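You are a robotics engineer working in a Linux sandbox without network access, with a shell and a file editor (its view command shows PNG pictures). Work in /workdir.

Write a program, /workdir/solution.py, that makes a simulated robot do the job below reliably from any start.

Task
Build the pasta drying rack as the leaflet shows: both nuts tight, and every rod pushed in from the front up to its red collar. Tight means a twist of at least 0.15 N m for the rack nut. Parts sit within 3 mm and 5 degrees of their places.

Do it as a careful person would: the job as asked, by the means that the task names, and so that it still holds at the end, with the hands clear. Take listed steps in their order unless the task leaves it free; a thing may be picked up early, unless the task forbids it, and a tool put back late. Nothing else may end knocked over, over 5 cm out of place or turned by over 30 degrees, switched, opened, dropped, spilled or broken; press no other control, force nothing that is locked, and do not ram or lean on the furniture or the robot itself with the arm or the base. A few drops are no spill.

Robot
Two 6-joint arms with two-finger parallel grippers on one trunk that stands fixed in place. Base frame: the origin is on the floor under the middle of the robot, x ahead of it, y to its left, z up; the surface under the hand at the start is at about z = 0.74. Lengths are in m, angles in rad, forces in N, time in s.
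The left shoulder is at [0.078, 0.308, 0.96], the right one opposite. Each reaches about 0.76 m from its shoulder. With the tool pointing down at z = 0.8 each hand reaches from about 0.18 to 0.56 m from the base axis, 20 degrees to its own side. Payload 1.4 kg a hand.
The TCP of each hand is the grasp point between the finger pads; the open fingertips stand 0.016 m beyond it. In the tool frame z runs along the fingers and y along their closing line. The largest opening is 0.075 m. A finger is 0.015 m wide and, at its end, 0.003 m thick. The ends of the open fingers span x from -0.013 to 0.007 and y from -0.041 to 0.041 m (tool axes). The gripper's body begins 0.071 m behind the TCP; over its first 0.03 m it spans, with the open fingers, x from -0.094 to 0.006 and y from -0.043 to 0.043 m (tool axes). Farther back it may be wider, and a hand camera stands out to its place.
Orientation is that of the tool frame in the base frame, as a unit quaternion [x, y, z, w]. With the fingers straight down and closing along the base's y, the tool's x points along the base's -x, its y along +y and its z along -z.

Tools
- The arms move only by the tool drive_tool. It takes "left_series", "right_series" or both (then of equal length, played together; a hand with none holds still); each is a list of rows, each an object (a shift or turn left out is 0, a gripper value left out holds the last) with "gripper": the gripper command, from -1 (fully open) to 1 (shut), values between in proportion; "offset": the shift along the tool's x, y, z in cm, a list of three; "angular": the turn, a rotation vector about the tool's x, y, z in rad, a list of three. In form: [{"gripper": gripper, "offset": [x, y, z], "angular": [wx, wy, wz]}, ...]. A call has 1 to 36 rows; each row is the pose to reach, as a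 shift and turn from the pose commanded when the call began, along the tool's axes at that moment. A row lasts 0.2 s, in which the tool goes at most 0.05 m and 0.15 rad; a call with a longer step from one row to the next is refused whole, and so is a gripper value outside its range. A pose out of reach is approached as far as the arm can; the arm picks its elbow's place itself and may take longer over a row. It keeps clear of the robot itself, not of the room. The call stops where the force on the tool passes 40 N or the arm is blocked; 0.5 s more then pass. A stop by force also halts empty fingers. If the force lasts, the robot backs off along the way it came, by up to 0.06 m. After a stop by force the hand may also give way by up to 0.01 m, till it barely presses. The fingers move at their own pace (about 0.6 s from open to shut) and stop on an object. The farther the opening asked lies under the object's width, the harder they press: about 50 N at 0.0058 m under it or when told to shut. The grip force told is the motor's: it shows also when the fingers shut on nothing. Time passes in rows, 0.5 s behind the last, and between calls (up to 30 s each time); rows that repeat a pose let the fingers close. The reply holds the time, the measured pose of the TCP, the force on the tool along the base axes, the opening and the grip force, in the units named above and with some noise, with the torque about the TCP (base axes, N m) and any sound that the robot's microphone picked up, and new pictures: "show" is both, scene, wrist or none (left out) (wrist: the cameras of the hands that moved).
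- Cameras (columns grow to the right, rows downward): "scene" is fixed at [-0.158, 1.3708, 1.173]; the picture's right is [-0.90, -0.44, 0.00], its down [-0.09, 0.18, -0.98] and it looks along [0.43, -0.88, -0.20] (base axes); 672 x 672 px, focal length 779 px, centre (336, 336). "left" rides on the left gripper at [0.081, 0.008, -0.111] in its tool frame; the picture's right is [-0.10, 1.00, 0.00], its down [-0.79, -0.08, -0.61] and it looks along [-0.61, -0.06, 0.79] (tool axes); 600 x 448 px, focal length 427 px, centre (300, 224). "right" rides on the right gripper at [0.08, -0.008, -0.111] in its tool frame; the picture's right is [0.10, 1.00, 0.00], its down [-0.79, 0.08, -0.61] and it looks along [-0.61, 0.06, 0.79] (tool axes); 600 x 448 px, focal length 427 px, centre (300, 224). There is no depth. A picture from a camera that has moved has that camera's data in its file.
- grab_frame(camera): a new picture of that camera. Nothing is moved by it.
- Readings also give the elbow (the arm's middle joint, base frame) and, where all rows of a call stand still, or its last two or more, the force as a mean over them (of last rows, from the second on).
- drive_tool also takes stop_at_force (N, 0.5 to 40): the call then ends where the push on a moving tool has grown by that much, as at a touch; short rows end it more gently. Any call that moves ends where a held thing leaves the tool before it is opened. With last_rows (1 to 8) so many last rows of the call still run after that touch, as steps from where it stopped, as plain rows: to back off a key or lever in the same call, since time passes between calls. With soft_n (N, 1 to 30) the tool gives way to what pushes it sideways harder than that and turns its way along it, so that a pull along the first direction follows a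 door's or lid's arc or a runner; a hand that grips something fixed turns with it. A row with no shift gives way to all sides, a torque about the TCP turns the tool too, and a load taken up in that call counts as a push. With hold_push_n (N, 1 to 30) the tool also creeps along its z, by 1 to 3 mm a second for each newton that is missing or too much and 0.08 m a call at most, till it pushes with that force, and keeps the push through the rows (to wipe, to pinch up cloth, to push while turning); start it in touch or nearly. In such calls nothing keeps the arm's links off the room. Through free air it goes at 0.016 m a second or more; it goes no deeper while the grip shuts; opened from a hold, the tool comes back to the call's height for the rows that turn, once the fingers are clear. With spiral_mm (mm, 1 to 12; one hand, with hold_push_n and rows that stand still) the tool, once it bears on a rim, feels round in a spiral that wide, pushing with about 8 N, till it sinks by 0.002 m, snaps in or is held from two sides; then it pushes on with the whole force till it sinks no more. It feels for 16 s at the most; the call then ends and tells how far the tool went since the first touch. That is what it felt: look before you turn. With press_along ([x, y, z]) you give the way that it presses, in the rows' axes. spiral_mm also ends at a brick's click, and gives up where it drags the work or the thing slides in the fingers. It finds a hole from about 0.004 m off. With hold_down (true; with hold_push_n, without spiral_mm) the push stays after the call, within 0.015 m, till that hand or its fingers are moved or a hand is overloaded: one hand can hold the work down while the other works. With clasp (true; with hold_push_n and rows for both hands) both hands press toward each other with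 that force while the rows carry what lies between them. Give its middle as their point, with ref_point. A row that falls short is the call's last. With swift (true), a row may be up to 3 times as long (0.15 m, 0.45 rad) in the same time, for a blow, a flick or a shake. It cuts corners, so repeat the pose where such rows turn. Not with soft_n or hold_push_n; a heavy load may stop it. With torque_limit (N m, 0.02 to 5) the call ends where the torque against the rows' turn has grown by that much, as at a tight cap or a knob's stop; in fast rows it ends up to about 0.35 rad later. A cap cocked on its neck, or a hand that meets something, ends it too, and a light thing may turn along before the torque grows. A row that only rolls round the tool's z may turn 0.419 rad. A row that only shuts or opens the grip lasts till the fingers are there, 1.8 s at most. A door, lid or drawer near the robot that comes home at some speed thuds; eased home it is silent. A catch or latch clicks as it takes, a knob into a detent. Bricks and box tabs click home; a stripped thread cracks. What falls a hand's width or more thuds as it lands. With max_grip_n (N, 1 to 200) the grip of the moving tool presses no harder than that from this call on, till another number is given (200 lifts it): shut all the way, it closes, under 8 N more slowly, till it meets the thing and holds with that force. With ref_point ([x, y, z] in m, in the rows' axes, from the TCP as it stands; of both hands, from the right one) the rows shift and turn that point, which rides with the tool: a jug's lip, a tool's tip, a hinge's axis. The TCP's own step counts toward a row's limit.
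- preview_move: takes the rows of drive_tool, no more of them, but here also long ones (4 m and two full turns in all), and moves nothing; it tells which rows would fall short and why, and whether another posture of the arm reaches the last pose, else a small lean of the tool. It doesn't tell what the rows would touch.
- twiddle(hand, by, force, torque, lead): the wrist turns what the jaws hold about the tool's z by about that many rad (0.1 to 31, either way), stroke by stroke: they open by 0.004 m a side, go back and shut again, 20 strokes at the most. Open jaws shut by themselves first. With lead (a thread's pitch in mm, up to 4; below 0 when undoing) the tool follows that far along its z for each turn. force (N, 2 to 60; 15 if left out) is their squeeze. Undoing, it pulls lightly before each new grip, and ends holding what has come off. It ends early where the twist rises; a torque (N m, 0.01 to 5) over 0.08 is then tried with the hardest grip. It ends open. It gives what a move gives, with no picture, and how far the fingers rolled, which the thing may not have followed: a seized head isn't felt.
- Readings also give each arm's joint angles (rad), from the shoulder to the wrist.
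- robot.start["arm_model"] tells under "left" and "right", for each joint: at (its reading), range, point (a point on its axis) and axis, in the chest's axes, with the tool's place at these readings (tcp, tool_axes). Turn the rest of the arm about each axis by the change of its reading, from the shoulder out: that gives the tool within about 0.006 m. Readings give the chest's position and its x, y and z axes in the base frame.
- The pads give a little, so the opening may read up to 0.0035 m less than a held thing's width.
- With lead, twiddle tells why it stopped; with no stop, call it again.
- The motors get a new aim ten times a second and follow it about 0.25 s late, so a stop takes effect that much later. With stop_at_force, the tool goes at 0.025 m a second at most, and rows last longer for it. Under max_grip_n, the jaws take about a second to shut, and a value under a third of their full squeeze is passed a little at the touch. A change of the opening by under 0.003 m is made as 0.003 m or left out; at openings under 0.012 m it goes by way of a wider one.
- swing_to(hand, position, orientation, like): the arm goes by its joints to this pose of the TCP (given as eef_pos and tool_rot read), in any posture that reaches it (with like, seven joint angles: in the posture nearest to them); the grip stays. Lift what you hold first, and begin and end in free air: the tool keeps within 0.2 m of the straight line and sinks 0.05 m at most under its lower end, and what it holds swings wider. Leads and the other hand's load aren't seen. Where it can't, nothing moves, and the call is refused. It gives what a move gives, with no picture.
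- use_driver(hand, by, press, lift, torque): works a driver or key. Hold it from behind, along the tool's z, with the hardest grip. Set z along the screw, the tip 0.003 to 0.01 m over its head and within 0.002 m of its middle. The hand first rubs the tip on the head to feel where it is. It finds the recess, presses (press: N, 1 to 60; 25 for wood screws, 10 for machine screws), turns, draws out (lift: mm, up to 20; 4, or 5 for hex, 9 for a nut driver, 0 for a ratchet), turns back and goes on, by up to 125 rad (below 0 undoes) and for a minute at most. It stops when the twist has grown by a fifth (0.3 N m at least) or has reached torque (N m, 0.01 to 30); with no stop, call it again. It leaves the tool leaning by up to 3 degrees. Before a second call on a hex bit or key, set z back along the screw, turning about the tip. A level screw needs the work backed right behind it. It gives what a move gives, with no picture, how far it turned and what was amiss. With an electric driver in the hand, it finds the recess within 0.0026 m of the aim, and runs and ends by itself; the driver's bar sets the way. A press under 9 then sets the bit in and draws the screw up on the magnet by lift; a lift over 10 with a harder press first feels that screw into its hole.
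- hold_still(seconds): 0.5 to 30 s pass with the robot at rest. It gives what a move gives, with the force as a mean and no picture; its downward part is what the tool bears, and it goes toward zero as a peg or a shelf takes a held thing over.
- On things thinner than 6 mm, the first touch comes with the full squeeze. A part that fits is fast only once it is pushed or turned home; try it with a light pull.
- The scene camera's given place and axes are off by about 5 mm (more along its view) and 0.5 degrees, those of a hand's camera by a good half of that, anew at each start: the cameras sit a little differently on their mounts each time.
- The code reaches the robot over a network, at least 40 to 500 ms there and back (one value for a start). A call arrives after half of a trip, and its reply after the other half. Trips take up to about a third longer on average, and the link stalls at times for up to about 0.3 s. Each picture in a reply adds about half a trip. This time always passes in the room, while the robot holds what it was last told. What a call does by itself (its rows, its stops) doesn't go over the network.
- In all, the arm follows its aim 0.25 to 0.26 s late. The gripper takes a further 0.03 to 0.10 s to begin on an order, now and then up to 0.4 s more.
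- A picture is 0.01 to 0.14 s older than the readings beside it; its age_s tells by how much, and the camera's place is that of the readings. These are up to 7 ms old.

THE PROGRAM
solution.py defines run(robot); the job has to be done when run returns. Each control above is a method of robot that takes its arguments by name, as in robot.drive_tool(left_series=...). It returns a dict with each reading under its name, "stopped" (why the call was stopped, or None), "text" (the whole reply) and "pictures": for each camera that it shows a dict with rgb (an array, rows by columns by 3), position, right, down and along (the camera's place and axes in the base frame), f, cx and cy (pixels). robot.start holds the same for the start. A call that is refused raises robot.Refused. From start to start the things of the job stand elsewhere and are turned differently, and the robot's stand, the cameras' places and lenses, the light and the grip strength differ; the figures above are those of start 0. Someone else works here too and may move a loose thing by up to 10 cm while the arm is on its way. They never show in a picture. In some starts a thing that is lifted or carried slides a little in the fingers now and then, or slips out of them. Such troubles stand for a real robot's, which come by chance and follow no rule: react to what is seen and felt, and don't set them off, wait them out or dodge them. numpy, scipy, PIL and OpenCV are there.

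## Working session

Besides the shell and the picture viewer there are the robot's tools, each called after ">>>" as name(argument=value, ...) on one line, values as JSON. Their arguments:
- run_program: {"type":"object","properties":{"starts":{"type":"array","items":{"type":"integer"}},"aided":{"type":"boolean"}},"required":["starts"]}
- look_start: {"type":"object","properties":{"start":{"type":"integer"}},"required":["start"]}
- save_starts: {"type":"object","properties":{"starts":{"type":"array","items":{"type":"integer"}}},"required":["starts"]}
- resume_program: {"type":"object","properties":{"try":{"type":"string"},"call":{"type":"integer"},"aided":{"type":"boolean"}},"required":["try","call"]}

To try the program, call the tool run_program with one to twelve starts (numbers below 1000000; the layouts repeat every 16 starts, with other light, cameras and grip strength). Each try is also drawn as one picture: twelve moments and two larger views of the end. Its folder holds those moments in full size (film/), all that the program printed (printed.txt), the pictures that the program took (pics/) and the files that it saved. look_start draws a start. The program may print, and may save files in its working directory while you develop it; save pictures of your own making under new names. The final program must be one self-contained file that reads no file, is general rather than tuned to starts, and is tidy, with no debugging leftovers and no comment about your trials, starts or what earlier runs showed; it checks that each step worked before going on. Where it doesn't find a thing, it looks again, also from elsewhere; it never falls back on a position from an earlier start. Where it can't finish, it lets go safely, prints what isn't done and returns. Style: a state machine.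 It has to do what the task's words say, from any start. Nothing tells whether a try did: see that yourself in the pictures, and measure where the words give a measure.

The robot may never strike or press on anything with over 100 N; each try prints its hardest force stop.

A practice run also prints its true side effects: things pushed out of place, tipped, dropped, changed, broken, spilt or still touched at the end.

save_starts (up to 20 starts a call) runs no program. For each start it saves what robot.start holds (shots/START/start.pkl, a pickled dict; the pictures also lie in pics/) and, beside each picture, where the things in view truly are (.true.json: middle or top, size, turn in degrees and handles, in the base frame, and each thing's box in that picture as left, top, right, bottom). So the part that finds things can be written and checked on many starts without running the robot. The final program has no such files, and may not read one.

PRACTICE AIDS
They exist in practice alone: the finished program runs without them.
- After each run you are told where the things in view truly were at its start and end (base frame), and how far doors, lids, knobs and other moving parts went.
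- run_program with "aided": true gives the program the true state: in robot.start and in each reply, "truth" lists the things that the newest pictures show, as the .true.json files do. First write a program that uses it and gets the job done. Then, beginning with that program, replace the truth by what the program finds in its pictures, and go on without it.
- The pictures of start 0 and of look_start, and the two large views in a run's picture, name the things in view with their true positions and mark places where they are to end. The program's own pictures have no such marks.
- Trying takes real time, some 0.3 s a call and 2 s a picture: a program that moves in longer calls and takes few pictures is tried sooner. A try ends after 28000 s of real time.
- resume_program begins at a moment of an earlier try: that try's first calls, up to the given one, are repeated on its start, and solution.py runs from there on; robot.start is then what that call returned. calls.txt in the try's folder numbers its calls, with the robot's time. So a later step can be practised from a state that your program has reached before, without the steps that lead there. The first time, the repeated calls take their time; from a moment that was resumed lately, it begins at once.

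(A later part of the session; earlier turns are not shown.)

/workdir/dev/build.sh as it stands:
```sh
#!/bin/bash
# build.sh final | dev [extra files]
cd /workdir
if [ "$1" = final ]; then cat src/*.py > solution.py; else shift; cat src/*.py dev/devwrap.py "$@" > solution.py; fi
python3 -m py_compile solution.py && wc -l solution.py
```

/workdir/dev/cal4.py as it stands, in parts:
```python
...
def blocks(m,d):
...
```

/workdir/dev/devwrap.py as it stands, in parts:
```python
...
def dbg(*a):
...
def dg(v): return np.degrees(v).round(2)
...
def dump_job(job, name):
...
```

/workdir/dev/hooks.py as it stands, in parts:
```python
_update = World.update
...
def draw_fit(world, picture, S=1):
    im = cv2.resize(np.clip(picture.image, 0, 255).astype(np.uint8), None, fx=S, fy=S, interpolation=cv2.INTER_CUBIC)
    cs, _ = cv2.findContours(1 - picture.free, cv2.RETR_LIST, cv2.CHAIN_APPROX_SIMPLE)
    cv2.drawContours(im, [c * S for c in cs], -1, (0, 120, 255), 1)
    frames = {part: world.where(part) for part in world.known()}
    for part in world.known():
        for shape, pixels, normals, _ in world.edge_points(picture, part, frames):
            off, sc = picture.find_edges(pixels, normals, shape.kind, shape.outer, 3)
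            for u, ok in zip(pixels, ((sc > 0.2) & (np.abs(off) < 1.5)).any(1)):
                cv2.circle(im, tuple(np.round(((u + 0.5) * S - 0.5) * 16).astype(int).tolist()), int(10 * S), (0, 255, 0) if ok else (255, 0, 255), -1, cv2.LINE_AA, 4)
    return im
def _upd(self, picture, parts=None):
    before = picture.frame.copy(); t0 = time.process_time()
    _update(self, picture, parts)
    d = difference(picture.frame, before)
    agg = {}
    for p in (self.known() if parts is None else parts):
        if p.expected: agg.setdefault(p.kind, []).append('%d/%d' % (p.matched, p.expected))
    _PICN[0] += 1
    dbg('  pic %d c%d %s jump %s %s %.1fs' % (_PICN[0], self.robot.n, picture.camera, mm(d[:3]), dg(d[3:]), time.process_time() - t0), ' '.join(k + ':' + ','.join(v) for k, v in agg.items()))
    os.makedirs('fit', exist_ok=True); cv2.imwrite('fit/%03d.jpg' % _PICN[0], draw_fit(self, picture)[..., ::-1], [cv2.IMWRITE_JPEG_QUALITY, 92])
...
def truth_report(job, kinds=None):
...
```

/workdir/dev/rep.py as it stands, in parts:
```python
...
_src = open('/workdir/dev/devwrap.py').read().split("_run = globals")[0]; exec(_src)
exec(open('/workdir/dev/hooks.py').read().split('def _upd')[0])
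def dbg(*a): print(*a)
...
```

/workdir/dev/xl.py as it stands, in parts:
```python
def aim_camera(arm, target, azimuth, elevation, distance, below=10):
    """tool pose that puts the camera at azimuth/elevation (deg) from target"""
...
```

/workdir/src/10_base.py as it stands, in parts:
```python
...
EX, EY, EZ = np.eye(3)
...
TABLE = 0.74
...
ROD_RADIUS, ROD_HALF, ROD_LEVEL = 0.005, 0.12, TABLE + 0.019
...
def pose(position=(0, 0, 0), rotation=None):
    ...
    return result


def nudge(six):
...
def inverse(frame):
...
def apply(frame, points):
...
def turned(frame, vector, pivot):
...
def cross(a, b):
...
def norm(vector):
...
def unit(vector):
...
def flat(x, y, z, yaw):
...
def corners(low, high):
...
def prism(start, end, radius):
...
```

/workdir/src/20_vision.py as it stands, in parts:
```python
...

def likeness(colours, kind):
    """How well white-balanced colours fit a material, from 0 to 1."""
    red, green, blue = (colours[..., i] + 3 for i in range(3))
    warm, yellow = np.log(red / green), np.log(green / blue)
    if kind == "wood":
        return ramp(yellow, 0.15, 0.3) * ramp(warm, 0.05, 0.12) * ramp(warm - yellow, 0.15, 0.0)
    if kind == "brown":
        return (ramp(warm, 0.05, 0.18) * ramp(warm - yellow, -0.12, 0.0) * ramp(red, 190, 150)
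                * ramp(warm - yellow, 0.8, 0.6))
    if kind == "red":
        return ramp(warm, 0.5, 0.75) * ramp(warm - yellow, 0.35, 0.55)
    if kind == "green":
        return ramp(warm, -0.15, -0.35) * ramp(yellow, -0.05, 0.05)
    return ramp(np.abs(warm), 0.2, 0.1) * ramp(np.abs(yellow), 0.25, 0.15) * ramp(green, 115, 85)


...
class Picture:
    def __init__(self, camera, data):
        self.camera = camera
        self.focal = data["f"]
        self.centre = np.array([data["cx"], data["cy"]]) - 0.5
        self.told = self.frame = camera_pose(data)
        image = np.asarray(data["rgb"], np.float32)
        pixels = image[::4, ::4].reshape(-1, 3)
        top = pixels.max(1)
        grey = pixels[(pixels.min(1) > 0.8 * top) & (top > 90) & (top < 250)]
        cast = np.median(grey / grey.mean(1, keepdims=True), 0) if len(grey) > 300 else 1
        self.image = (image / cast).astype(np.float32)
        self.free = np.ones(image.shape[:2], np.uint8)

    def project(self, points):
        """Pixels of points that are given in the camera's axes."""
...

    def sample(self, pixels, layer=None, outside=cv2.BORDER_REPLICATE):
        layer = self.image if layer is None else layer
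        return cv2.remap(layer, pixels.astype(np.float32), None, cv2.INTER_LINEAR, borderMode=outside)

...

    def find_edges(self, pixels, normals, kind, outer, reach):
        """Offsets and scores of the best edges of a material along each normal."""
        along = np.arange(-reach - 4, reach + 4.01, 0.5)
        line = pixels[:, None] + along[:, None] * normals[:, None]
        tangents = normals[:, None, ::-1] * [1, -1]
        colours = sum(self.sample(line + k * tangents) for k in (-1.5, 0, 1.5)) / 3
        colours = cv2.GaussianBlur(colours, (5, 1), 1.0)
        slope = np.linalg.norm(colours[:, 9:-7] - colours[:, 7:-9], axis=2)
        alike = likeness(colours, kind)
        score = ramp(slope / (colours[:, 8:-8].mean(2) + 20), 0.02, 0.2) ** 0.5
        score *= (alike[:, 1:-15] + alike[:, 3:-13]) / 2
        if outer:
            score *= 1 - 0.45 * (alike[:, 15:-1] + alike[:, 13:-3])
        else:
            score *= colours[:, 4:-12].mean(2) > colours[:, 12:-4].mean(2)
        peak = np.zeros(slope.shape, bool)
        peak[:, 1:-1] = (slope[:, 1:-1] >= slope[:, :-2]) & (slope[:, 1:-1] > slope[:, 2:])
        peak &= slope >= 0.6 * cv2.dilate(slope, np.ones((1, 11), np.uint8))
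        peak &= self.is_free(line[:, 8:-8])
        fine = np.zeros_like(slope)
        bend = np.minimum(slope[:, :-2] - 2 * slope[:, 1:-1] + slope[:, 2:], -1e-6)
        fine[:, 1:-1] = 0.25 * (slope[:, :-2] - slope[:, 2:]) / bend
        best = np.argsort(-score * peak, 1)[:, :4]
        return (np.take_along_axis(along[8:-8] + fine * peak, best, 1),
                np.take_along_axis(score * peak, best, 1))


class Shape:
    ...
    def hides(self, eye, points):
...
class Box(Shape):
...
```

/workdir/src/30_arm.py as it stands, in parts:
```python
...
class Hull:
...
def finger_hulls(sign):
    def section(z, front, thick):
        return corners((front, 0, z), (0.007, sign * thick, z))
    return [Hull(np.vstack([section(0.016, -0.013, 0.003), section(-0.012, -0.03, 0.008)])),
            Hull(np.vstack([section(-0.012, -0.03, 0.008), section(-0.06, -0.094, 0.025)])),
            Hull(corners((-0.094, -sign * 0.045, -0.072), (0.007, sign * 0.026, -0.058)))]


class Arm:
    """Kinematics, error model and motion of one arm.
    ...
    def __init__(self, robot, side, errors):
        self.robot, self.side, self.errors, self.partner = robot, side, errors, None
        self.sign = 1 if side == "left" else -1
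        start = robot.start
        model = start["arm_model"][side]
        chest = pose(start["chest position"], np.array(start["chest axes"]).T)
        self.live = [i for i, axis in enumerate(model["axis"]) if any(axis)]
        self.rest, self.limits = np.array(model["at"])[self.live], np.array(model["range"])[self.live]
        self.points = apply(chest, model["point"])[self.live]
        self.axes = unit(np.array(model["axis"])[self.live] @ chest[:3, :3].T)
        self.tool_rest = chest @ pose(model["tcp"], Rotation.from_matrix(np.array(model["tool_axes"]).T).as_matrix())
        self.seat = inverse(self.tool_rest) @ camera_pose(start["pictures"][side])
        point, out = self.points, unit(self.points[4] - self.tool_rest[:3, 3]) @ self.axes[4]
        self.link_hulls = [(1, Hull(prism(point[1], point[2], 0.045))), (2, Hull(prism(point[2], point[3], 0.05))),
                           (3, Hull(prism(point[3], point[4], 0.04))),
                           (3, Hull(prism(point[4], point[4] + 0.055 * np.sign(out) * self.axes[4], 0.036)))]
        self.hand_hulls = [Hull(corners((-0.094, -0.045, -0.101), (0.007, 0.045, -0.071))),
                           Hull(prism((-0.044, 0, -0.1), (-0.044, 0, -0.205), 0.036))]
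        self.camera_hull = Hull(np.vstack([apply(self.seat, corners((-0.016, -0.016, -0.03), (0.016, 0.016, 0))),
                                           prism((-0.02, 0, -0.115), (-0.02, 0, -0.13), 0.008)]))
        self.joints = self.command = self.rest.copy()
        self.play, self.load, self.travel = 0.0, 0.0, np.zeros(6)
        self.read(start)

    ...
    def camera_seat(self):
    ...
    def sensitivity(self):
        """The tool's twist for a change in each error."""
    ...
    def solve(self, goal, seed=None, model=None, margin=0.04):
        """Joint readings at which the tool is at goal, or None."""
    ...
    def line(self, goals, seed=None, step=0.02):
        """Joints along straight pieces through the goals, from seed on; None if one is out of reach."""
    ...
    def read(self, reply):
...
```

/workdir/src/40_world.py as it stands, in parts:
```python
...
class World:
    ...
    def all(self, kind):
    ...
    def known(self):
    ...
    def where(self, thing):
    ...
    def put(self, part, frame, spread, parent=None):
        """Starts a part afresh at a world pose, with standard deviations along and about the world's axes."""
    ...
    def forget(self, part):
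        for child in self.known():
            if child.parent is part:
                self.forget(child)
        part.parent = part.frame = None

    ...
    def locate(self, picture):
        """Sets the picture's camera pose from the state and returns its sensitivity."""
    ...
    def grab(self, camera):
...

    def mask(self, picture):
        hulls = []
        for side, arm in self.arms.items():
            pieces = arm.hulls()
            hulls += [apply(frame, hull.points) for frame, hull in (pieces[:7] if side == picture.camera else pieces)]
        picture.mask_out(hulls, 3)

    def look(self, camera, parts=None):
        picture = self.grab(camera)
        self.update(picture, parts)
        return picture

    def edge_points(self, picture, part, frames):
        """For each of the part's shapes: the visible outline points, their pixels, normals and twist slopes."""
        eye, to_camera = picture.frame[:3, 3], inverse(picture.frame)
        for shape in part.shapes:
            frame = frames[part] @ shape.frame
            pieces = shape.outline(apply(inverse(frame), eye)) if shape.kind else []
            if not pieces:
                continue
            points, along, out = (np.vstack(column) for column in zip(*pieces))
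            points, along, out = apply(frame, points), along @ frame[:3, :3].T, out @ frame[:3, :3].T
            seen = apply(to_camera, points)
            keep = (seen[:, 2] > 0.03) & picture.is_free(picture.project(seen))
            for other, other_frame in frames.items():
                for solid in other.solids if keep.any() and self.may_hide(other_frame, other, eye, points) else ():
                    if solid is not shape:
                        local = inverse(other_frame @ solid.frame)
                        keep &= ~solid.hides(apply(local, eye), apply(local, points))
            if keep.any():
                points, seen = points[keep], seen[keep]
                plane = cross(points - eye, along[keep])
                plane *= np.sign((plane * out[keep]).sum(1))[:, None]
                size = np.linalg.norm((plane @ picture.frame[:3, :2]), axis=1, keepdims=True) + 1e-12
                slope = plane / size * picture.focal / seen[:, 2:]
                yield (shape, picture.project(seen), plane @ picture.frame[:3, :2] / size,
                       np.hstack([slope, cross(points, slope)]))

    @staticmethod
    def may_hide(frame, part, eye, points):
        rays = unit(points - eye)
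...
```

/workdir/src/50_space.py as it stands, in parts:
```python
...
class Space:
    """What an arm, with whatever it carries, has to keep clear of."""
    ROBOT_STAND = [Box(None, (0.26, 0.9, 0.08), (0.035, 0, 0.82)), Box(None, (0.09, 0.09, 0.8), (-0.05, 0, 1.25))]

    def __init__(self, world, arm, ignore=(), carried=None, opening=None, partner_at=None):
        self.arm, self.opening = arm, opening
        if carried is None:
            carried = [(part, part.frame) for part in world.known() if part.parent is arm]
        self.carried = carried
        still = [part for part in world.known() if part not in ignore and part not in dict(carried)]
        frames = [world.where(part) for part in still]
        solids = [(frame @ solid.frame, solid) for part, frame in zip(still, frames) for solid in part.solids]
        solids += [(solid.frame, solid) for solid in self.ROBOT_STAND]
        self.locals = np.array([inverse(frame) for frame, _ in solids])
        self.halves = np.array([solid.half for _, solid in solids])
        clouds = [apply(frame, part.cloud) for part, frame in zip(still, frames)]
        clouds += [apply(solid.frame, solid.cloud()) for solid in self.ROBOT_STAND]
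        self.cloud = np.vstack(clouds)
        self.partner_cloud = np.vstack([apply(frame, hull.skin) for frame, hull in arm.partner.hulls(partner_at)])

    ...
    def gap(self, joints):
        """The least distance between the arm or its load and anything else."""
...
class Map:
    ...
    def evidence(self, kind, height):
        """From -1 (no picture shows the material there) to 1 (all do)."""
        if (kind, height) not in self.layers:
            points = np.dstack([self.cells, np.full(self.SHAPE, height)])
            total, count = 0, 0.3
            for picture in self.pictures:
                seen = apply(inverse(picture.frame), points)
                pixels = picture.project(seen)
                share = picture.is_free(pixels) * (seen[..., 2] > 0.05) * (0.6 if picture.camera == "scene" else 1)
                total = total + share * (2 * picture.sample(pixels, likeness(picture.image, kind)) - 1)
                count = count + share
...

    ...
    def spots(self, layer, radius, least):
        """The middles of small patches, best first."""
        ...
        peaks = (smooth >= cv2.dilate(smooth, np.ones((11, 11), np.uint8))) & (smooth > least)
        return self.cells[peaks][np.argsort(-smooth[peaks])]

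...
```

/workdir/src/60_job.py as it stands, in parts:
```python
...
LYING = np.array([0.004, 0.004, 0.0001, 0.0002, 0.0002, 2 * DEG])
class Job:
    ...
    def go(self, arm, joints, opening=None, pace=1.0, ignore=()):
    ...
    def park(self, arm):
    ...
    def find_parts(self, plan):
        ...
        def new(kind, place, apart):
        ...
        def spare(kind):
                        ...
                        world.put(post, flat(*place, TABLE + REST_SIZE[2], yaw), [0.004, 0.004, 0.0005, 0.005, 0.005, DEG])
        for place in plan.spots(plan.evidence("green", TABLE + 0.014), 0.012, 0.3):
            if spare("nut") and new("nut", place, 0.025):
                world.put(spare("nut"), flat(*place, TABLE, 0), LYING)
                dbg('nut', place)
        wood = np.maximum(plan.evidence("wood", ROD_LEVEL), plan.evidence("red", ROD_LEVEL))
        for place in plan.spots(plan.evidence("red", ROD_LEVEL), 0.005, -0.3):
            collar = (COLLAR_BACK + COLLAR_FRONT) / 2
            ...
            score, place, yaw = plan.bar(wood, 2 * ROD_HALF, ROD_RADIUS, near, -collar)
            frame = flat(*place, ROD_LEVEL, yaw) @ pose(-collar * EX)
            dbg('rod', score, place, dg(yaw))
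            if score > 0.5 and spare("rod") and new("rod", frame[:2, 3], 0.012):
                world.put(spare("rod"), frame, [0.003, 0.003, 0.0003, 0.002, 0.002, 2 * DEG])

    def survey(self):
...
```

View /tmp/m.png

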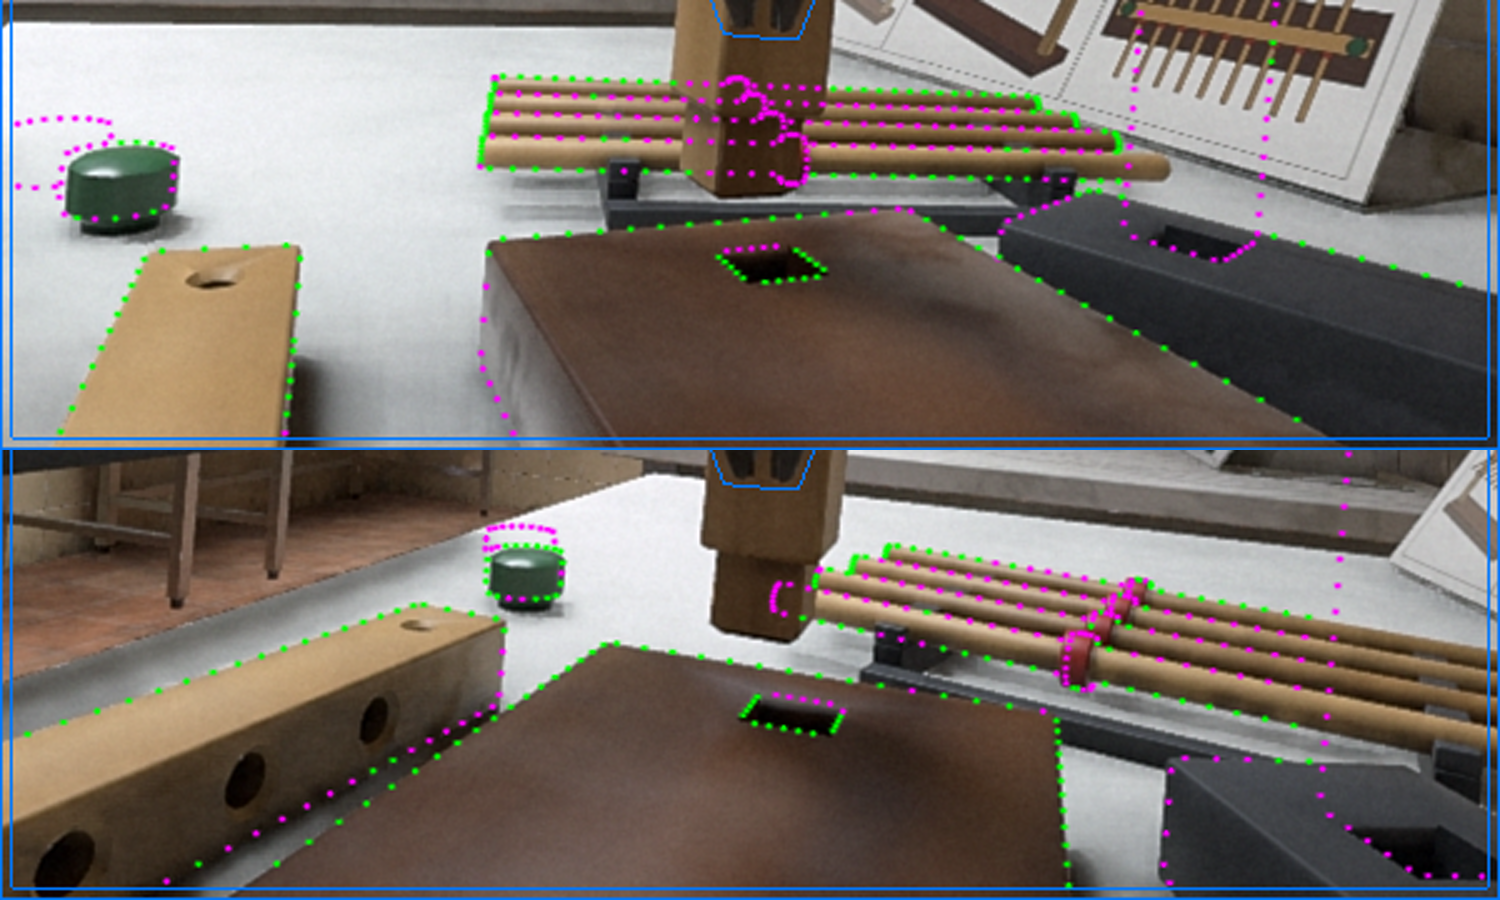

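```bash
cd /workdir && python3 - <<'EOF'
import re
def sub(path, old, new, count=1):
    s = open(path).read(); assert old in s, (path, old); open(path, 'w').write(s.replace(old, new, count))
V = 'src/20_vision.py'
sub(V, "        self.free = np.ones(image.shape[:2], np.uint8)\n", "        self.depth = np.zeros(image.shape[:2], np.float32)\n")
s = open(V).read()
a, b = s.index("    def sample(self"), s.index("    def find_edges(")
s = s[:a] + '''    def sample(self, pixels, layer):
        return cv2.remap(layer, pixels.astype(np.float32), None, cv2.INTER_LINEAR)

    def is_free(self, pixels, depths):
        """Whether what lies at these pixels and depths is in the picture and not behind the robot."""
        column, row = (np.clip(pixels[..., i].round().astype(int), 0, self.depth.shape[1 - i] - 1) for i in range(2))
        return (self.depth[row, column] > depths) & (depths > 0.03)

    def mask_out(self, hulls):
        """Notes for each pixel how near the robot comes in it."""
        self.depth[:] = 0
        self.depth[2:-2, 2:-2] = 10
        for points in hulls:
            points = apply(inverse(self.frame), points)
            front, back = points[points[:, 2] > 0.02], points[points[:, 2] <= 0.02]
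            if len(front):
                share = (front[:, None, 2:] - 0.02) / (front[:, None, 2:] - back[:, 2:])
                cut = (front[:, None] + share * (back - front[:, None])).reshape(-1, 3)
                outline = cv2.convexHull(self.project(np.vstack([front, cut])).round().astype(np.int32))
                covered = cv2.fillConvexPoly(np.zeros(self.depth.shape, np.uint8), outline, 1) > 0
                self.depth[covered] = np.minimum(self.depth[covered], points[:, 2].min())
        self.depth = cv2.erode(self.depth, np.ones((7, 7), np.uint8))

''' + s[b:]
s = s.replace("def find_edges(self, pixels, normals, kind, outer, reach):", "def find_edges(self, pixels, depths, normals, shape, reach):")
s = s.replace("self.sample(line + k * tangents)", "self.sample(line + k * tangents, self.image)")
s = s.replace("likeness(colours, kind)\n        score", "likeness(colours, shape.kind)\n        score").replace("        if outer:", "        if shape.outer:")
s = s.replace("self.is_free(line[:, 8:-8])", "self.is_free(line[:, 8:-8], depths[:, None])")
s += '''

ROBOT_STAND = [Box(None, (0.26, 0.9, 0.08), (0.035, 0, 0.82)), Box(None, (0.09, 0.09, 0.8), (-0.05, 0, 1.25))]
'''
open(V, 'w').write(s)

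A = 'src/30_arm.py'
sub(A, "section(-0.012, -0.03, 0.008)])),\n            Hull(np.vstack([section(-0.012, -0.03, 0.008), section(-0.06, -0.094, 0.025)])),",
       "section(-0.012, -0.03, 0.009)])),\n            Hull(np.vstack([section(-0.012, -0.03, 0.009), section(-0.055, -0.094, 0.027)])),")
sub(A, "        self.link_hulls = [(1, Hull(prism(point[1], point[2], 0.045))), (2, Hull(prism(point[2], point[3], 0.05))),\n",
"""        forearm = point[3] - point[2]
        outward = cross(self.axes[2], unit(forearm))
        knuckle = point[2] + 0.06 * forearm + 0.058 * outward * np.sign(outward @ (point[2] - point[1]))
        self.link_hulls = [(1, Hull(prism(point[1], point[2], 0.045))),
                           (2, Hull(np.vstack([prism(knuckle, point[3], 0.037), prism(point[2], knuckle, 0.042)]))),
""")

W = 'src/40_world.py'
s = open(W).read()
a = s.index("    def mask(self, picture):")
s = s[:a] + '''    def mask(self, picture):
        hulls = [apply(solid.frame, corners(-solid.half, solid.half)) for solid in ROBOT_STAND]
        for side, arm in self.arms.items():
            pieces = arm.hulls()
            hulls += [apply(frame, hull.points) for frame, hull in (pieces[:7] if side == picture.camera else pieces)]
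        picture.mask_out(hulls)

    def look(self, camera):
        picture = self.grab(camera)
        self.update(picture)
        return picture

    def edge_points(self, picture, part, frames):
        """For each of the part's shapes: pixels, depths, normals and twist slopes of its visible outline."""
        eye, to_camera = picture.frame[:3, 3], inverse(picture.frame)
        for shape in part.shapes:
            frame = frames[part] @ shape.frame
            pieces = shape.outline(apply(inverse(frame), eye)) if shape.kind else []
            if not pieces:
                continue
            points, along, out = (np.vstack(column) for column in zip(*pieces))
            points, along, out = apply(frame, points), along @ frame[:3, :3].T, out @ frame[:3, :3].T
            seen = apply(to_camera, points)
            keep = picture.is_free(picture.project(seen), seen[:, 2])
            for other, other_frame in frames.items():
                for solid in other.solids if keep.any() and self.may_hide(other_frame, other, eye, points) else ():
                    if solid is not shape:
                        local = inverse(other_frame @ solid.frame)
                        keep &= ~solid.hides(apply(local, eye), apply(local, points))
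            if keep.any():
                points, seen = points[keep], seen[keep]
                plane = cross(points - eye, along[keep])
                plane *= np.sign((plane * out[keep]).sum(1))[:, None]
                size = np.linalg.norm((plane @ picture.frame[:3, :2]), axis=1, keepdims=True) + 1e-12
                slope = plane / size * picture.focal / seen[:, 2:]
                yield (picture.project(seen), seen[:, 2], plane @ picture.frame[:3, :2] / size, shape,
                       np.hstack([slope, cross(points, slope)]))

    @staticmethod
    def may_hide(frame, part, eye, points):
        rays = unit(points - eye)
        way = frame[:3, 3] - eye
        return (way @ way - (rays @ way) ** 2).min() < (part.cloud ** 2).sum(1).max() * 1.1

    def fit(self, pictures, parts, cover, live):
        """Moves the state so that the outlines fit the pictures, narrowing the search as it firms up.

        A live picture is one just taken, whose camera moves with the state. Returns the new covariance."""
        prior, weight = self.state.copy(), np.linalg.inv(cover)
        reaches, system, finished = {}, weight, False
        while not finished:
            cameras = [self.locate(picture) if live else 0 for picture in pictures]
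            frames = {part: self.where(part) for part in self.known()}
            found = []
            for part, (picture, camera) in itertools.product(parts, zip(pictures, cameras)):
                edges = list(self.edge_points(picture, part, frames))
                if not edges:
                    continue
                relative = self.sensitivity(part) - camera
                slopes = np.vstack([edge[4] for edge in edges])
                blur = np.sqrt(((slopes @ (relative @ cover @ relative.T)) * slopes).sum(1))
                reach = reaches.setdefault((part, picture), float(np.clip(3 * np.percentile(blur, 90), 4, 60)))
                offsets, scores = (np.vstack(column) for column in zip(*(
                    picture.find_edges(*edge[:4], int(np.ceil(reach))) for edge in edges)))
                found.append((part, reach, relative, slopes, offsets, scores))
            finished = all(entry[1] <= 3 for entry in found)
            step = np.zeros(len(prior))
            for share in np.geomspace(0.6, 0.22, 5):
                system, pull = weight.copy(), weight @ (prior - self.state)
                for part in parts:
                    part.expected = part.matched = 0
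                for part, reach, relative, slopes, offsets, scores in found:
                    width, rows = max(0.8, share * reach), np.arange(len(slopes))
                    misses = offsets - (slopes @ (relative @ step))[:, None]
                    trust = scores / (1 + (misses / width) ** 2) ** 2
                    best = trust.argmax(1)
                    part.expected += len(rows)
                    part.matched += int(((scores > 0.2) & (np.abs(misses) < 1.5)).any(1).sum())
                    weighted = slopes.T * trust[rows, best] / max(1.2, width) ** 2
                    system += relative.T @ (weighted @ slopes) @ relative
                    pull += relative.T @ (weighted @ offsets[rows, best])
                step = np.linalg.solve(system, pull)
            self.state += step
            reaches = {key: max(3, 0.6 * reach) for key, reach in reaches.items()}
        cover = np.linalg.inv(system)
        return (cover + cover.T) / 2

    def update(self, picture):
        """Takes in a new picture. If it fits badly, a much less certain arm is tried as well."""
        parts, prior, results = self.known(), self.state.copy(), []
        for slack in (0, 0.012):
            self.state[:], cover = prior, self.cover.copy()
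            if picture.camera in self.arms:
                index = np.arange(len(prior))[self.blocks[picture.camera]][Arm.SLOP]
                cover[index, index] += slack ** 2
            cover = self.fit([picture], parts, cover, True)
            counts = np.array([(part.matched, part.expected) for part in parts]).reshape(-1, 2)
            results.append((counts[:, 0].sum() * (0.9 if slack else 1), self.state.copy(), cover, counts))
            if counts[:, 0].sum() >= 0.75 * counts[:, 1].sum() or picture.camera not in self.arms:
                break
        _, self.state[:], self.cover, counts = max(results, key=lambda result: result[0])
        for part, count in zip(parts, counts):
            part.matched, part.expected = count
        self.absorb()
        self.locate(picture)

    def absorb(self):
        for part in self.known():
            part.frame = part.frame @ nudge(self.state[part.block])
            self.state[part.block] = 0

    def trial(self, part, frame, spread, pictures):
        """Puts a part at a guessed pose and fits it alone. Returns the share of its outline that is found."""
        self.put(part, frame, spread)
        self.fit(pictures, [part], self.cover, False)
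        self.absorb()
        return part.matched / (part.expected + 6)
'''
open(W, 'w').write(s)

S = 'src/50_space.py'
s = open(S).read()
s = s.replace("    ROBOT_STAND = [Box(None, (0.26, 0.9, 0.08), (0.035, 0, 0.82)), Box(None, (0.09, 0.09, 0.8), (-0.05, 0, 1.25))]\n", "").replace("self.ROBOT_STAND", "ROBOT_STAND")
s = s.replace("total, count = 0, 0.3", "total, count = -0.3, 0.3")
s = s.replace('picture.is_free(pixels) * (seen[..., 2] > 0.05) *', 'picture.is_free(pixels, seen[..., 2]) *')
s = s.replace("From -1 (no picture shows the material there) to 1 (all do).", "From -1 (no picture shows the material there) to nearly 1 (many do).")
s = s.replace("return self.cells[peaks][np.argsort(-smooth[peaks])]", "return self.cells[peaks][np.argsort(-smooth[peaks])][:20]")
open(S, 'w').write(s)

J = 'src/60_job.py'
sub(J, '''        for place in plan.spots(plan.evidence("green", TABLE + 0.014), 0.012, 0.3):
            if spare("nut") and new("nut", place, 0.025):
                world.put(spare("nut"), flat(*place, TABLE, 0), LYING)
                dbg('nut', place)
''', '''        for place in plan.spots(plan.evidence("green", TABLE + 0.014), 0.012, 0.0):
            nut = spare("nut")
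            if nut and new("nut", place, 0.025):
                share = world.trial(nut, flat(*place, TABLE, 0), LYING, plan.pictures)
                dbg('nut', place, share, nut.expected)
                if share < 0.45:
                    world.forget(nut)
''')
sub(J, "            dbg('rod', score, place, dg(yaw))\n", "")
sub(J, "            frame = flat(*place, ROD_LEVEL, yaw) @ pose(-collar * EX)\n", "            if score < 0.6:\n                continue\n            frame = flat(*place, ROD_LEVEL, yaw) @ pose(-collar * EX)\n")
sub(J, 'if score > 0.5 and spare("rod")', 'if spare("rod")')
sub(J, '0.005, -0.3):', '0.005, -0.5):')

H = 'dev/hooks.py'
sub(H, "cv2.findContours(1 - picture.free,", "cv2.findContours((picture.depth < 5).astype(np.uint8),")
sub(H, """for shape, pixels, normals, _ in world.edge_points(picture, part, frames):
            off, sc = picture.find_edges(pixels, normals, shape.kind, shape.outer, 3)""", """for pixels, depths, normals, shape, _ in world.edge_points(picture, part, frames):
            off, sc = picture.find_edges(pixels, depths, normals, shape, 3)""")
sub(H, "def _upd(self, picture, parts=None):", "def _upd(self, picture):")
sub(H, "_update(self, picture, parts)", "_update(self, picture)")
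sub(H, "(self.known() if parts is None else parts)", "self.known()")
EOF
cat > dev/x3.py <<'EOF'

def dev_main(robot):
    job = Job(robot); job.survey(); w = job.world
    w.look('scene'); truth_report(job)
    dump_job(job, 'c%d' % robot.n)
    rng = np.random.default_rng(3); B = w.where(job.base)[:3, 3]
    for arm in job.arms:
        seen = []
        for k in range(30):
            best = None
            for _ in range(400):
                tgt = B + [rng.uniform(-0.06, 0.08), rng.uniform(-0.2, 0.2), 0.02]
                T = aim_camera(arm, tgt, 180 - arm.sign * rng.uniform(-40, 110), rng.uniform(15, 75), rng.uniform(0.2, 0.5), rng.uniform(5, 20))
                cam = T @ arm.camera_seat(); T = turned(T, cam[:3, 2] * rng.uniform(-1.6, 1.6), cam[:3, 3])
                q = arm.solve(T, margin=0.1)
                if q is None or Space(w, arm).gap(q) < 0.03: continue
                novelty = min([norm(q - s) for s in seen] + [9])
                if best is None: best = [0, 0, None]
                best[0] += 1
                if novelty > best[1]: best[1:] = novelty, q
                if best[0] >= 3: break
            try: job.go(arm, best[2])
            except Setback as e: dbg(e); continue
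            seen.append(best[2]); w.look(arm.side)
        job.park(arm)
EOF
dev/build.sh dev dev/hooks.py dev/xl.py dev/x3.py
```

```text
1172 solution.py
```

>>> run_program(starts=[0,9,7], aided=true)

```text
start 0: the program ran to its end; ended at 458 s after 165 calls; force stops 0; side effects: none; picture: runs/007_start0/film.png
truly, at the start (base frame, m): rack base middle [0.381, -0.014, 0.754], turned 89.0 degrees; rack post middle [0.501, 0.163, 0.87], turned -69.0 degrees; rack post middle [0.567, -0.005, 0.87], turned -69.0 degrees; rack beam middle [0.259, 0.018, 0.752], turned -95.0 degrees; drying rod middle [0.492, 0.373, 0.759], turned -105.0 degrees; drying rod middle [0.483, 0.339, 0.759], turned -105.0 degrees; drying rod middle [0.475, 0.308, 0.759], turned -105.0 degrees; drying rod middle [0.466, 0.276, 0.759], turned -105.0 degrees; drying rod middle [0.433, -0.31, 0.759], turned -105.0 degrees; drying rod middle [0.425, -0.342, 0.759], turned -105.0 degrees; drying rod middle [0.416, -0.374, 0.759], turned -105.0 degrees; drying rod middle [0.407, -0.406, 0.759], turned -105.0 degrees; drying rod middle [0.398, -0.439, 0.759], turned -105.0 degrees; rack nut middle [0.253, 0.316, 0.75], turned -93.0 degrees; rod cradle middle [0.479, 0.324, 0.75], turned -105.0 degrees; rod cradle middle [0.416, -0.374, 0.75], turned -105.0 degrees
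truly, at the end (base frame, m): rack base middle [0.381, -0.014, 0.754], turned 89.0 degrees; rack post middle [0.501, 0.163, 0.87], turned -69.0 degrees; rack post middle [0.567, -0.005, 0.87], turned -69.0 degrees; rack beam middle [0.259, 0.018, 0.752], turned -95.0 degrees; drying rod middle [0.492, 0.373, 0.759], turned -105.0 degrees; drying rod middle [0.483, 0.339, 0.759], turned -105.0 degrees; drying rod middle [0.475, 0.308, 0.759], turned -105.0 degrees; drying rod middle [0.466, 0.276, 0.759], turned -105.0 degrees; drying rod middle [0.433, -0.31, 0.759], turned -105.0 degrees; drying rod middle [0.425, -0.342, 0.759], turned -105.0 degrees; drying rod middle [0.416, -0.374, 0.759], turned -105.0 degrees; drying rod middle [0.407, -0.406, 0.759], turned -105.0 degrees; drying rod middle [0.398, -0.439, 0.759], turned -105.0 degrees; rack nut middle [0.253, 0.316, 0.75], turned -93.0 degrees; rack nut middle [0.246, -0.226, 0.75], turned -104.0 degrees; rod cradle middle [0.416, -0.374, 0.75], turned -105.0 degrees

start 9: the program ran to its end; ended at 471 s after 167 calls; force stops 0; side effects: none; picture: runs/007_start9/film.png
truly, at the start (base frame, m): rack base middle [0.442, 0.152, 0.754], turned 94.0 degrees; rack post middle [0.648, 0.208, 0.87], turned -110.0 degrees; rack post middle [0.587, 0.039, 0.87], turned -110.0 degrees; rack beam middle [0.303, 0.15, 0.752], turned -91.0 degrees; drying rod middle [0.457, 0.555, 0.759], turned -80.0 degrees; drying rod middle [0.463, 0.521, 0.759], turned -80.0 degrees; drying rod middle [0.469, 0.489, 0.759], turned -80.0 degrees; drying rod middle [0.475, 0.457, 0.759], turned -80.0 degrees; drying rod middle [0.487, -0.14, 0.759], turned -101.0 degrees; drying rod middle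 [0.48, -0.173, 0.759], turned -101.0 degrees; drying rod middle [0.474, -0.205, 0.759], turned -101.0 degrees; drying rod middle [0.468, -0.238, 0.759], turned -101.0 degrees; drying rod middle [0.462, -0.271, 0.759], turned -101.0 degrees; rack nut middle [0.288, 0.45, 0.75], turned -78.0 degrees; rack nut middle [0.297, -0.151, 0.75], turned -102.0 degrees; post rest middle [0.618, 0.124, 0.753], turned -110.0 degrees
truly, at the end (base frame, m): rack base middle [0.442, 0.152, 0.754], turned 94.0 degrees; rack post middle [0.648, 0.208, 0.87], turned -110.0 degrees; rack post middle [0.587, 0.039, 0.87], turned -110.0 degrees; rack beam middle [0.303, 0.15, 0.752], turned -91.0 degrees; drying rod middle [0.457, 0.555, 0.759], turned -80.0 degrees; drying rod middle [0.463, 0.521, 0.759], turned -80.0 degrees; drying rod middle [0.469, 0.489, 0.759], turned -80.0 degrees; drying rod middle [0.475, 0.457, 0.759], turned -80.0 degrees; drying rod middle [0.487, -0.14, 0.759], turned -101.0 degrees; drying rod middle [0.48, -0.173, 0.759], turned -101.0 degrees; drying rod middle [0.474, -0.205, 0.759], turned -101.0 degrees; drying rod middle [0.468, -0.238, 0.759], turned -101.0 degrees; drying rod middle [0.462, -0.271, 0.759], turned -101.0 degrees; rack nut middle [0.288, 0.45, 0.75], turned -78.0 degrees; rack nut middle [0.297, -0.151, 0.75], turned -102.0 degrees; rod cradle middle [0.466, 0.506, 0.75], turned -80.0 degrees

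start 7: the program ran to its end; ended at 510 s after 168 calls; force stops 0; side effects: none; picture: runs/007_start7/film.png
truly, at the start (base frame, m): rack base middle [0.377, -0.053, 0.754], turned -101.0 degrees; rack post middle [0.52, 0.04, 0.87], turned -90.0 degrees; rack post middle [0.52, -0.14, 0.87], turned -90.0 degrees; rack beam middle [0.607, -0.143, 0.752], turned -83.0 degrees; drying rod middle [0.427, 0.342, 0.759], turned -82.0 degrees; drying rod middle [0.432, 0.308, 0.759], turned -82.0 degrees; drying rod middle [0.437, 0.275, 0.759], turned -82.0 degrees; drying rod middle [0.442, 0.242, 0.759], turned -82.0 degrees; drying rod middle [0.395, -0.351, 0.759], turned -91.0 degrees; drying rod middle [0.395, -0.384, 0.759], turned -91.0 degrees; drying rod middle [0.394, -0.417, 0.759], turned -91.0 degrees; drying rod middle [0.393, -0.45, 0.759], turned -91.0 degrees; drying rod middle [0.393, -0.484, 0.759], turned -91.0 degrees; rack nut middle [0.23, 0.258, 0.75], turned -68.0 degrees; rack nut middle [0.218, -0.356, 0.75], turned -121.0 degrees; rod cradle middle [0.435, 0.292, 0.75], turned -82.0 degrees
truly, at the end (base frame, m): rack base middle [0.377, -0.053, 0.754], turned -101.0 degrees; rack post middle [0.52, 0.04, 0.87], turned -90.0 degrees; rack post middle [0.52, -0.14, 0.87], turned -90.0 degrees; rack beam middle [0.607, -0.143, 0.752], turned -83.0 degrees; drying rod middle [0.427, 0.342, 0.759], turned -82.0 degrees; drying rod middle [0.432, 0.308, 0.759], turned -82.0 degrees; drying rod middle [0.437, 0.275, 0.759], turned -82.0 degrees; drying rod middle [0.442, 0.242, 0.759], turned -82.0 degrees; drying rod middle [0.395, -0.351, 0.759], turned -91.0 degrees; drying rod middle [0.395, -0.384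, 0.759], turned -91.0 degrees; drying rod middle [0.394, -0.417, 0.759], turned -91.0 degrees; drying rod middle [0.393, -0.45, 0.759], turned -91.0 degrees; drying rod middle [0.393, -0.484, 0.759], turned -91.0 degrees; rack nut middle [0.23, 0.258, 0.75], turned -68.0 degrees; rack nut middle [0.218, -0.356, 0.75], turned -121.0 degrees; rod cradle middle [0.394, -0.417, 0.75], turned -91.0 degrees
```

```bash
cd /workdir/runs && for s in 0 9 7; do echo == $s; grep -E "^nut|real|Trace|Error|no free|call" 007_start$s/dbg.txt | cut -c1-150; grep -c "truth rod\|est rod" 007_start$s/dbg.txt; grep "  pic" 007_start$s/dbg.txt | tail -60 | python3 -c "
import sys,re,numpy as np
o=[]
for l in sys.stdin:
    v=[np.linalg.norm([float(x) for x in g.split()]) for g in re.findall(r'\[([^\]]*)\]',l)]; m=np.array([[int(a),int(b)] for a,b in re.findall(r'(\d+)/(\d+)',l)]).reshape(-1,2).sum(0)
    o.append('%.1f/%.1f/%d'%(v[0],v[1],100*m[0]/max(1,m[1])))
print(' '.join(o))"; done
```

```text
== 0
nut [0.26   0.3175] 0.48 44
nut [ 0.25 -0.23] 0.7857142857142857 22
real s 227 calls 165
9
1.0/0.2/71 2.1/0.2/82 3.4/0.4/65 3.1/1.3/91 0.3/0.2/85 1.1/0.4/72 0.6/0.2/84 0.9/0.2/81 1.3/0.1/96 7.0/4.0/93 0.6/0.3/92 0.3/0.1/68 0.2/0.1/90 0.3/0.1/96 0.2/0.1/93 0.1/0.1/92 0.2/0.2/89 0.0/0.2/88 0.3/0.2/94 0.2/0.1/75 0.1/0.0/88 0.1/0.1/92 0.5/0.1/88 0.5/0.2/94 0.4/0.2/82 0.2/0.1/79 0.1/0.2/97 0.3/0.1/74 0.4/0.1/66 0.0/0.1/76 1.8/0.4/84 2.5/0.2/73 1.4/0.2/93 0.9/0.1/93 0.1/0.1/67 0.3/0.1/80 1.2/0.2/91 1.8/0.2/69 0.7/0.2/93 0.2/0.1/74 0.3/0.1/81 0.2/0.1/85 0.6/0.1/85 0.7/0.1/56 0.7/0.2/81 0.2/0.1/85 0.4/0.1/74 0.8/0.3/91 0.4/0.1/82 0.2/0.1/88 0.2/0.1/71 0.2/0.2/80 0.1/0.1/84 0.2/0.2/88 0.8/0.2/88 0.5/0.1/72 0.4/0.2/96 0.3/0.1/96 0.1/0.1/80 0.5/0.2/66
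== 9
nut [ 0.2975 -0.15  ] 0.8333333333333334 54
nut [0.29 0.45] 0.7857142857142857 22
real s 225 calls 167
9
1.3/0.1/76 1.4/0.1/84 3.7/0.2/68 0.3/0.1/93 2.6/0.2/94 0.6/0.1/80 1.2/0.1/85 0.8/0.1/96 0.4/0.3/90 1.1/0.9/94 0.5/0.1/89 1.2/0.1/88 1.2/0.2/85 0.5/0.1/79 0.7/0.3/90 0.6/0.1/89 0.2/0.2/95 0.5/0.2/91 0.1/0.1/92 0.2/0.1/73 0.9/0.3/92 0.4/0.1/82 0.8/0.3/94 0.2/0.2/90 0.1/0.1/93 0.3/0.1/96 0.4/0.2/83 0.1/0.1/89 0.5/0.2/83 0.3/0.1/89 2.0/0.3/86 3.1/0.2/65 1.3/0.2/97 1.0/0.3/69 0.9/0.3/78 0.3/0.1/80 0.4/0.1/76 0.7/0.3/59 0.3/0.2/87 0.3/0.1/79 2.7/0.4/90 0.2/0.1/88 3.1/0.2/69 0.5/0.1/83 0.9/0.2/73 7.9/0.3/69 1.8/0.5/83 0.5/0.3/96 0.8/0.1/91 0.2/0.1/87 0.4/0.1/68 0.1/0.1/72 1.1/0.2/80 0.2/0.0/83 0.4/0.1/82 0.7/0.2/80 0.4/0.1/88 0.5/0.2/95 0.3/0.2/78 0.6/0.1/77
== 7
nut [0.2375 0.255 ] 0.5625 42
real s 233 calls 168
9
7.2/0.5/82 8.4/0.3/65 0.7/0.3/84 1.3/0.5/93 0.5/0.0/82 0.7/0.2/59 0.7/0.3/83 0.8/0.2/89 0.4/0.2/77 0.4/0.2/81 0.2/0.2/84 0.2/0.1/66 0.7/0.1/79 4.4/0.3/71 0.3/0.2/85 0.4/0.2/88 0.4/0.1/75 0.4/0.1/93 0.7/0.2/86 0.3/0.1/85 0.6/0.1/84 0.2/0.1/91 0.4/0.3/79 0.3/0.3/83 0.7/0.1/67 0.6/0.2/75 0.5/0.2/88 0.3/0.3/81 0.2/0.2/87 0.5/0.2/69 1.0/0.2/74 6.2/0.3/91 2.6/0.8/88 2.2/0.4/80 1.7/0.0/83 2.2/0.4/90 0.9/0.1/93 0.6/0.2/71 1.5/0.2/92 0.4/0.2/80 0.5/0.2/72 1.2/0.2/85 0.3/0.2/92 0.5/0.2/79 0.4/0.1/84 0.9/0.2/89 0.5/0.2/85 0.8/0.2/90 0.4/0.1/83 0.3/0.1/88 0.5/0.1/78 0.2/0.1/89 0.1/0.1/86 0.4/0.3/84 0.1/0.0/85 0.3/0.2/81 0.2/0.1/73 0.1/0.1/80 0.4/0.2/78 1.1/0.2/88
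```

```bash
cd /workdir/runs && grep "  pic" 007_start0/dbg.txt | tail -60 | sed -n '4p;10p' | cut -c1-200;  grep "  pic" 007_start9/dbg.txt | tail -60 | sed -n '46p' | cut -c1-200;  grep "  pic" 007_start7/dbg.txt | tail -60 | sed -n '1,2p;32,34p' | cut -c1-200; grep "  pic" 007_start7/dbg.txt | head -20 | cut -c1-170
```

```text
  pic 24 c51 left jump [-2.   1.5  1.9] [-0.99 -0.44 -0.75] 0.7s base:108/112 rest:24/24 rod:49/64,13/13,1/1,36/40,13/13,25/27
  pic 30 c63 left jump [ 2.4 -5.2  4. ] [-2.74  0.16  2.88] 0.8s base:180/184 beam:26/28 rest:73/73 post:31/32,50/50 rod:53/67,40/41,65/70,57/61,51/56,26/33,29/31,35/39,18/21
  pic 66 c135 right jump [ 4.8 -5.7  2.6] [0.1  0.31 0.03] 0.6s base:95/100 beam:32/34 rod:7/36,32/62,21/36,24/36
  pic 21 c44 left jump [0.9 3.5 6.2] [ 0.34  0.23 -0.32] 0.7s base:53/56 beam:2/10 rest:1/10 rod:25/26,3/3,17/18
  pic 22 c46 left jump [-6.   4.8  3.3] [ 0.05 -0.1  -0.25] 0.9s base:78/95 rod:49/76,7/24,11/29,9/23,21/21
  pic 52 c109 right jump [-2.7 -5.6  0.2] [ 0.22 -0.17 -0.01] 0.1s base:70/82 beam:9/9 rest:32/32 post:76/81 rod:12/14
  pic 53 c111 right jump [ 2.4  0.4 -0.8] [ 0.47 -0.17  0.62] 0.8s base:58/58 beam:12/19 rest:45/53 post:88/94,42/52 rod:28/31,26/31,26/31,22/23
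  pic 54 c113 right jump [-1.5  1.4  0.8] [0.25 0.06 0.32] 0.2s base:27/35 rest:0/1 nut:16/22 rod:27/30,42/48,46/65,16/16
  pic 1 c7 scene jump [-5.2  6.2  5.3] [-0.05 -0.64 -0.24] 0.1s base:142/180
  pic 2 c7 left jump [-8.9 -4.6  2.9] [-1.13 -0.26  2.34] 0.2s base:120/144
  pic 3 c7 right jump [-8.7  0.2  9.2] [ 0.46 -2.24 -2.72] 0.3s base:146/198
  pic 4 c9 left jump [ 0.  -0.4 -1.6] [ 0.4  -0.03 -0.17] 0.1s base:92/99
  pic 5 c11 left jump [-0.2 -1.1 -0.2] [ 0.06  0.29 -0.14] 0.1s base:58/58
  pic 6 c13 left jump [ 2.1 -1.5  1.2] [ 0.19 -0.    0.16] 0.0s base:30/37
  pic 7 c16 right jump [ 4.9  5.4 -7.4] [0.21 0.43 0.34] 0.2s base:117/173
  pic 8 c18 right jump [-1.2  1.2 -0.7] [ 0.04  0.12 -0.  ] 0.0s base:51/51
  pic 9 c20 right jump [-1.7 -0.4  1.7] [-0.21 -0.14  0.23] 0.0s base:100/121
  pic 10 c22 scene jump [-0.6  0.6  0.6] [ 0.03 -0.05  0.01] 0.0s base:148/180
  pic 11 c24 left jump [3.2 1.1 0.6] [0.04 0.36 0.02] 0.3s base:59/73 beam:28/36 rest:48/48 post:40/54 rod:55/60
  pic 12 c26 left jump [ 1.2 -1.8 -0.1] [-0.17 -0.01  0.26] 1.0s base:116/161 beam:25/35 rest:80/83 post:56/66,33/34 rod:69/99,65/96,68/97,54/93
  pic 13 c28 left jump [6.2 0.8 0.1] [-0.3   0.23 -0.15] 0.2s rod:96/98,95/98,95/98,24/29
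  pic 14 c30 left jump [-0.5  0.7 -0.3] [-0.13  0.02  0.09] 0.4s base:42/56 beam:8/14 rest:22/23 post:8/9 nut:7/7 rod:64/79,59/71,55/60,65/88
  pic 15 c33 right jump [ 0.1 -0.6 -1.2] [0.27 0.35 0.04] 0.3s base:65/69 beam:27/33 rest:66/72 post:32/33,37/45 nut:5/18
  pic 16 c35 right jump [ 0.6 -0.5 -0.9] [ 0.07 -0.26  0.44] 0.2s base:81/114 beam:51/58 rest:65/66 post:28/29,76/94 rod:68/97,81/98,58/99,79/97
  pic 17 c37 right jump [ 2.4 -1.4 -0.1] [ 0.37  0.05 -0.12] 0.3s base:27/44 beam:15/27 rod:96/99,22/24,91/99,22/22
  pic 18 c39 right jump [ 0.4 -1.3 -0.6] [ 0.14  0.06 -0.04] 0.2s base:57/82 beam:47/47 rest:47/48 post:55/70 rod:62/66,66/71,44/48,84/87
  pic 19 c41 scene jump [ 3.7 -3.2  2. ] [ 0.03  0.36 -0.04] 0.2s base:147/180 beam:54/74 rest:66/66 post:86/92,44/46 nut:10/22 rod:76/95,68/99,78/99,62/94,70/99,45/56,41
  pic 20 c42 scene jump [-0.  -0.6 -0.1] [-0.01  0.03  0.03] 0.3s base:146/180 beam:53/74 rest:66/66 post:87/91,43/45 nut:13/22 rod:77/95,69/99,76/99,62/94,69/99,45/56,40
```

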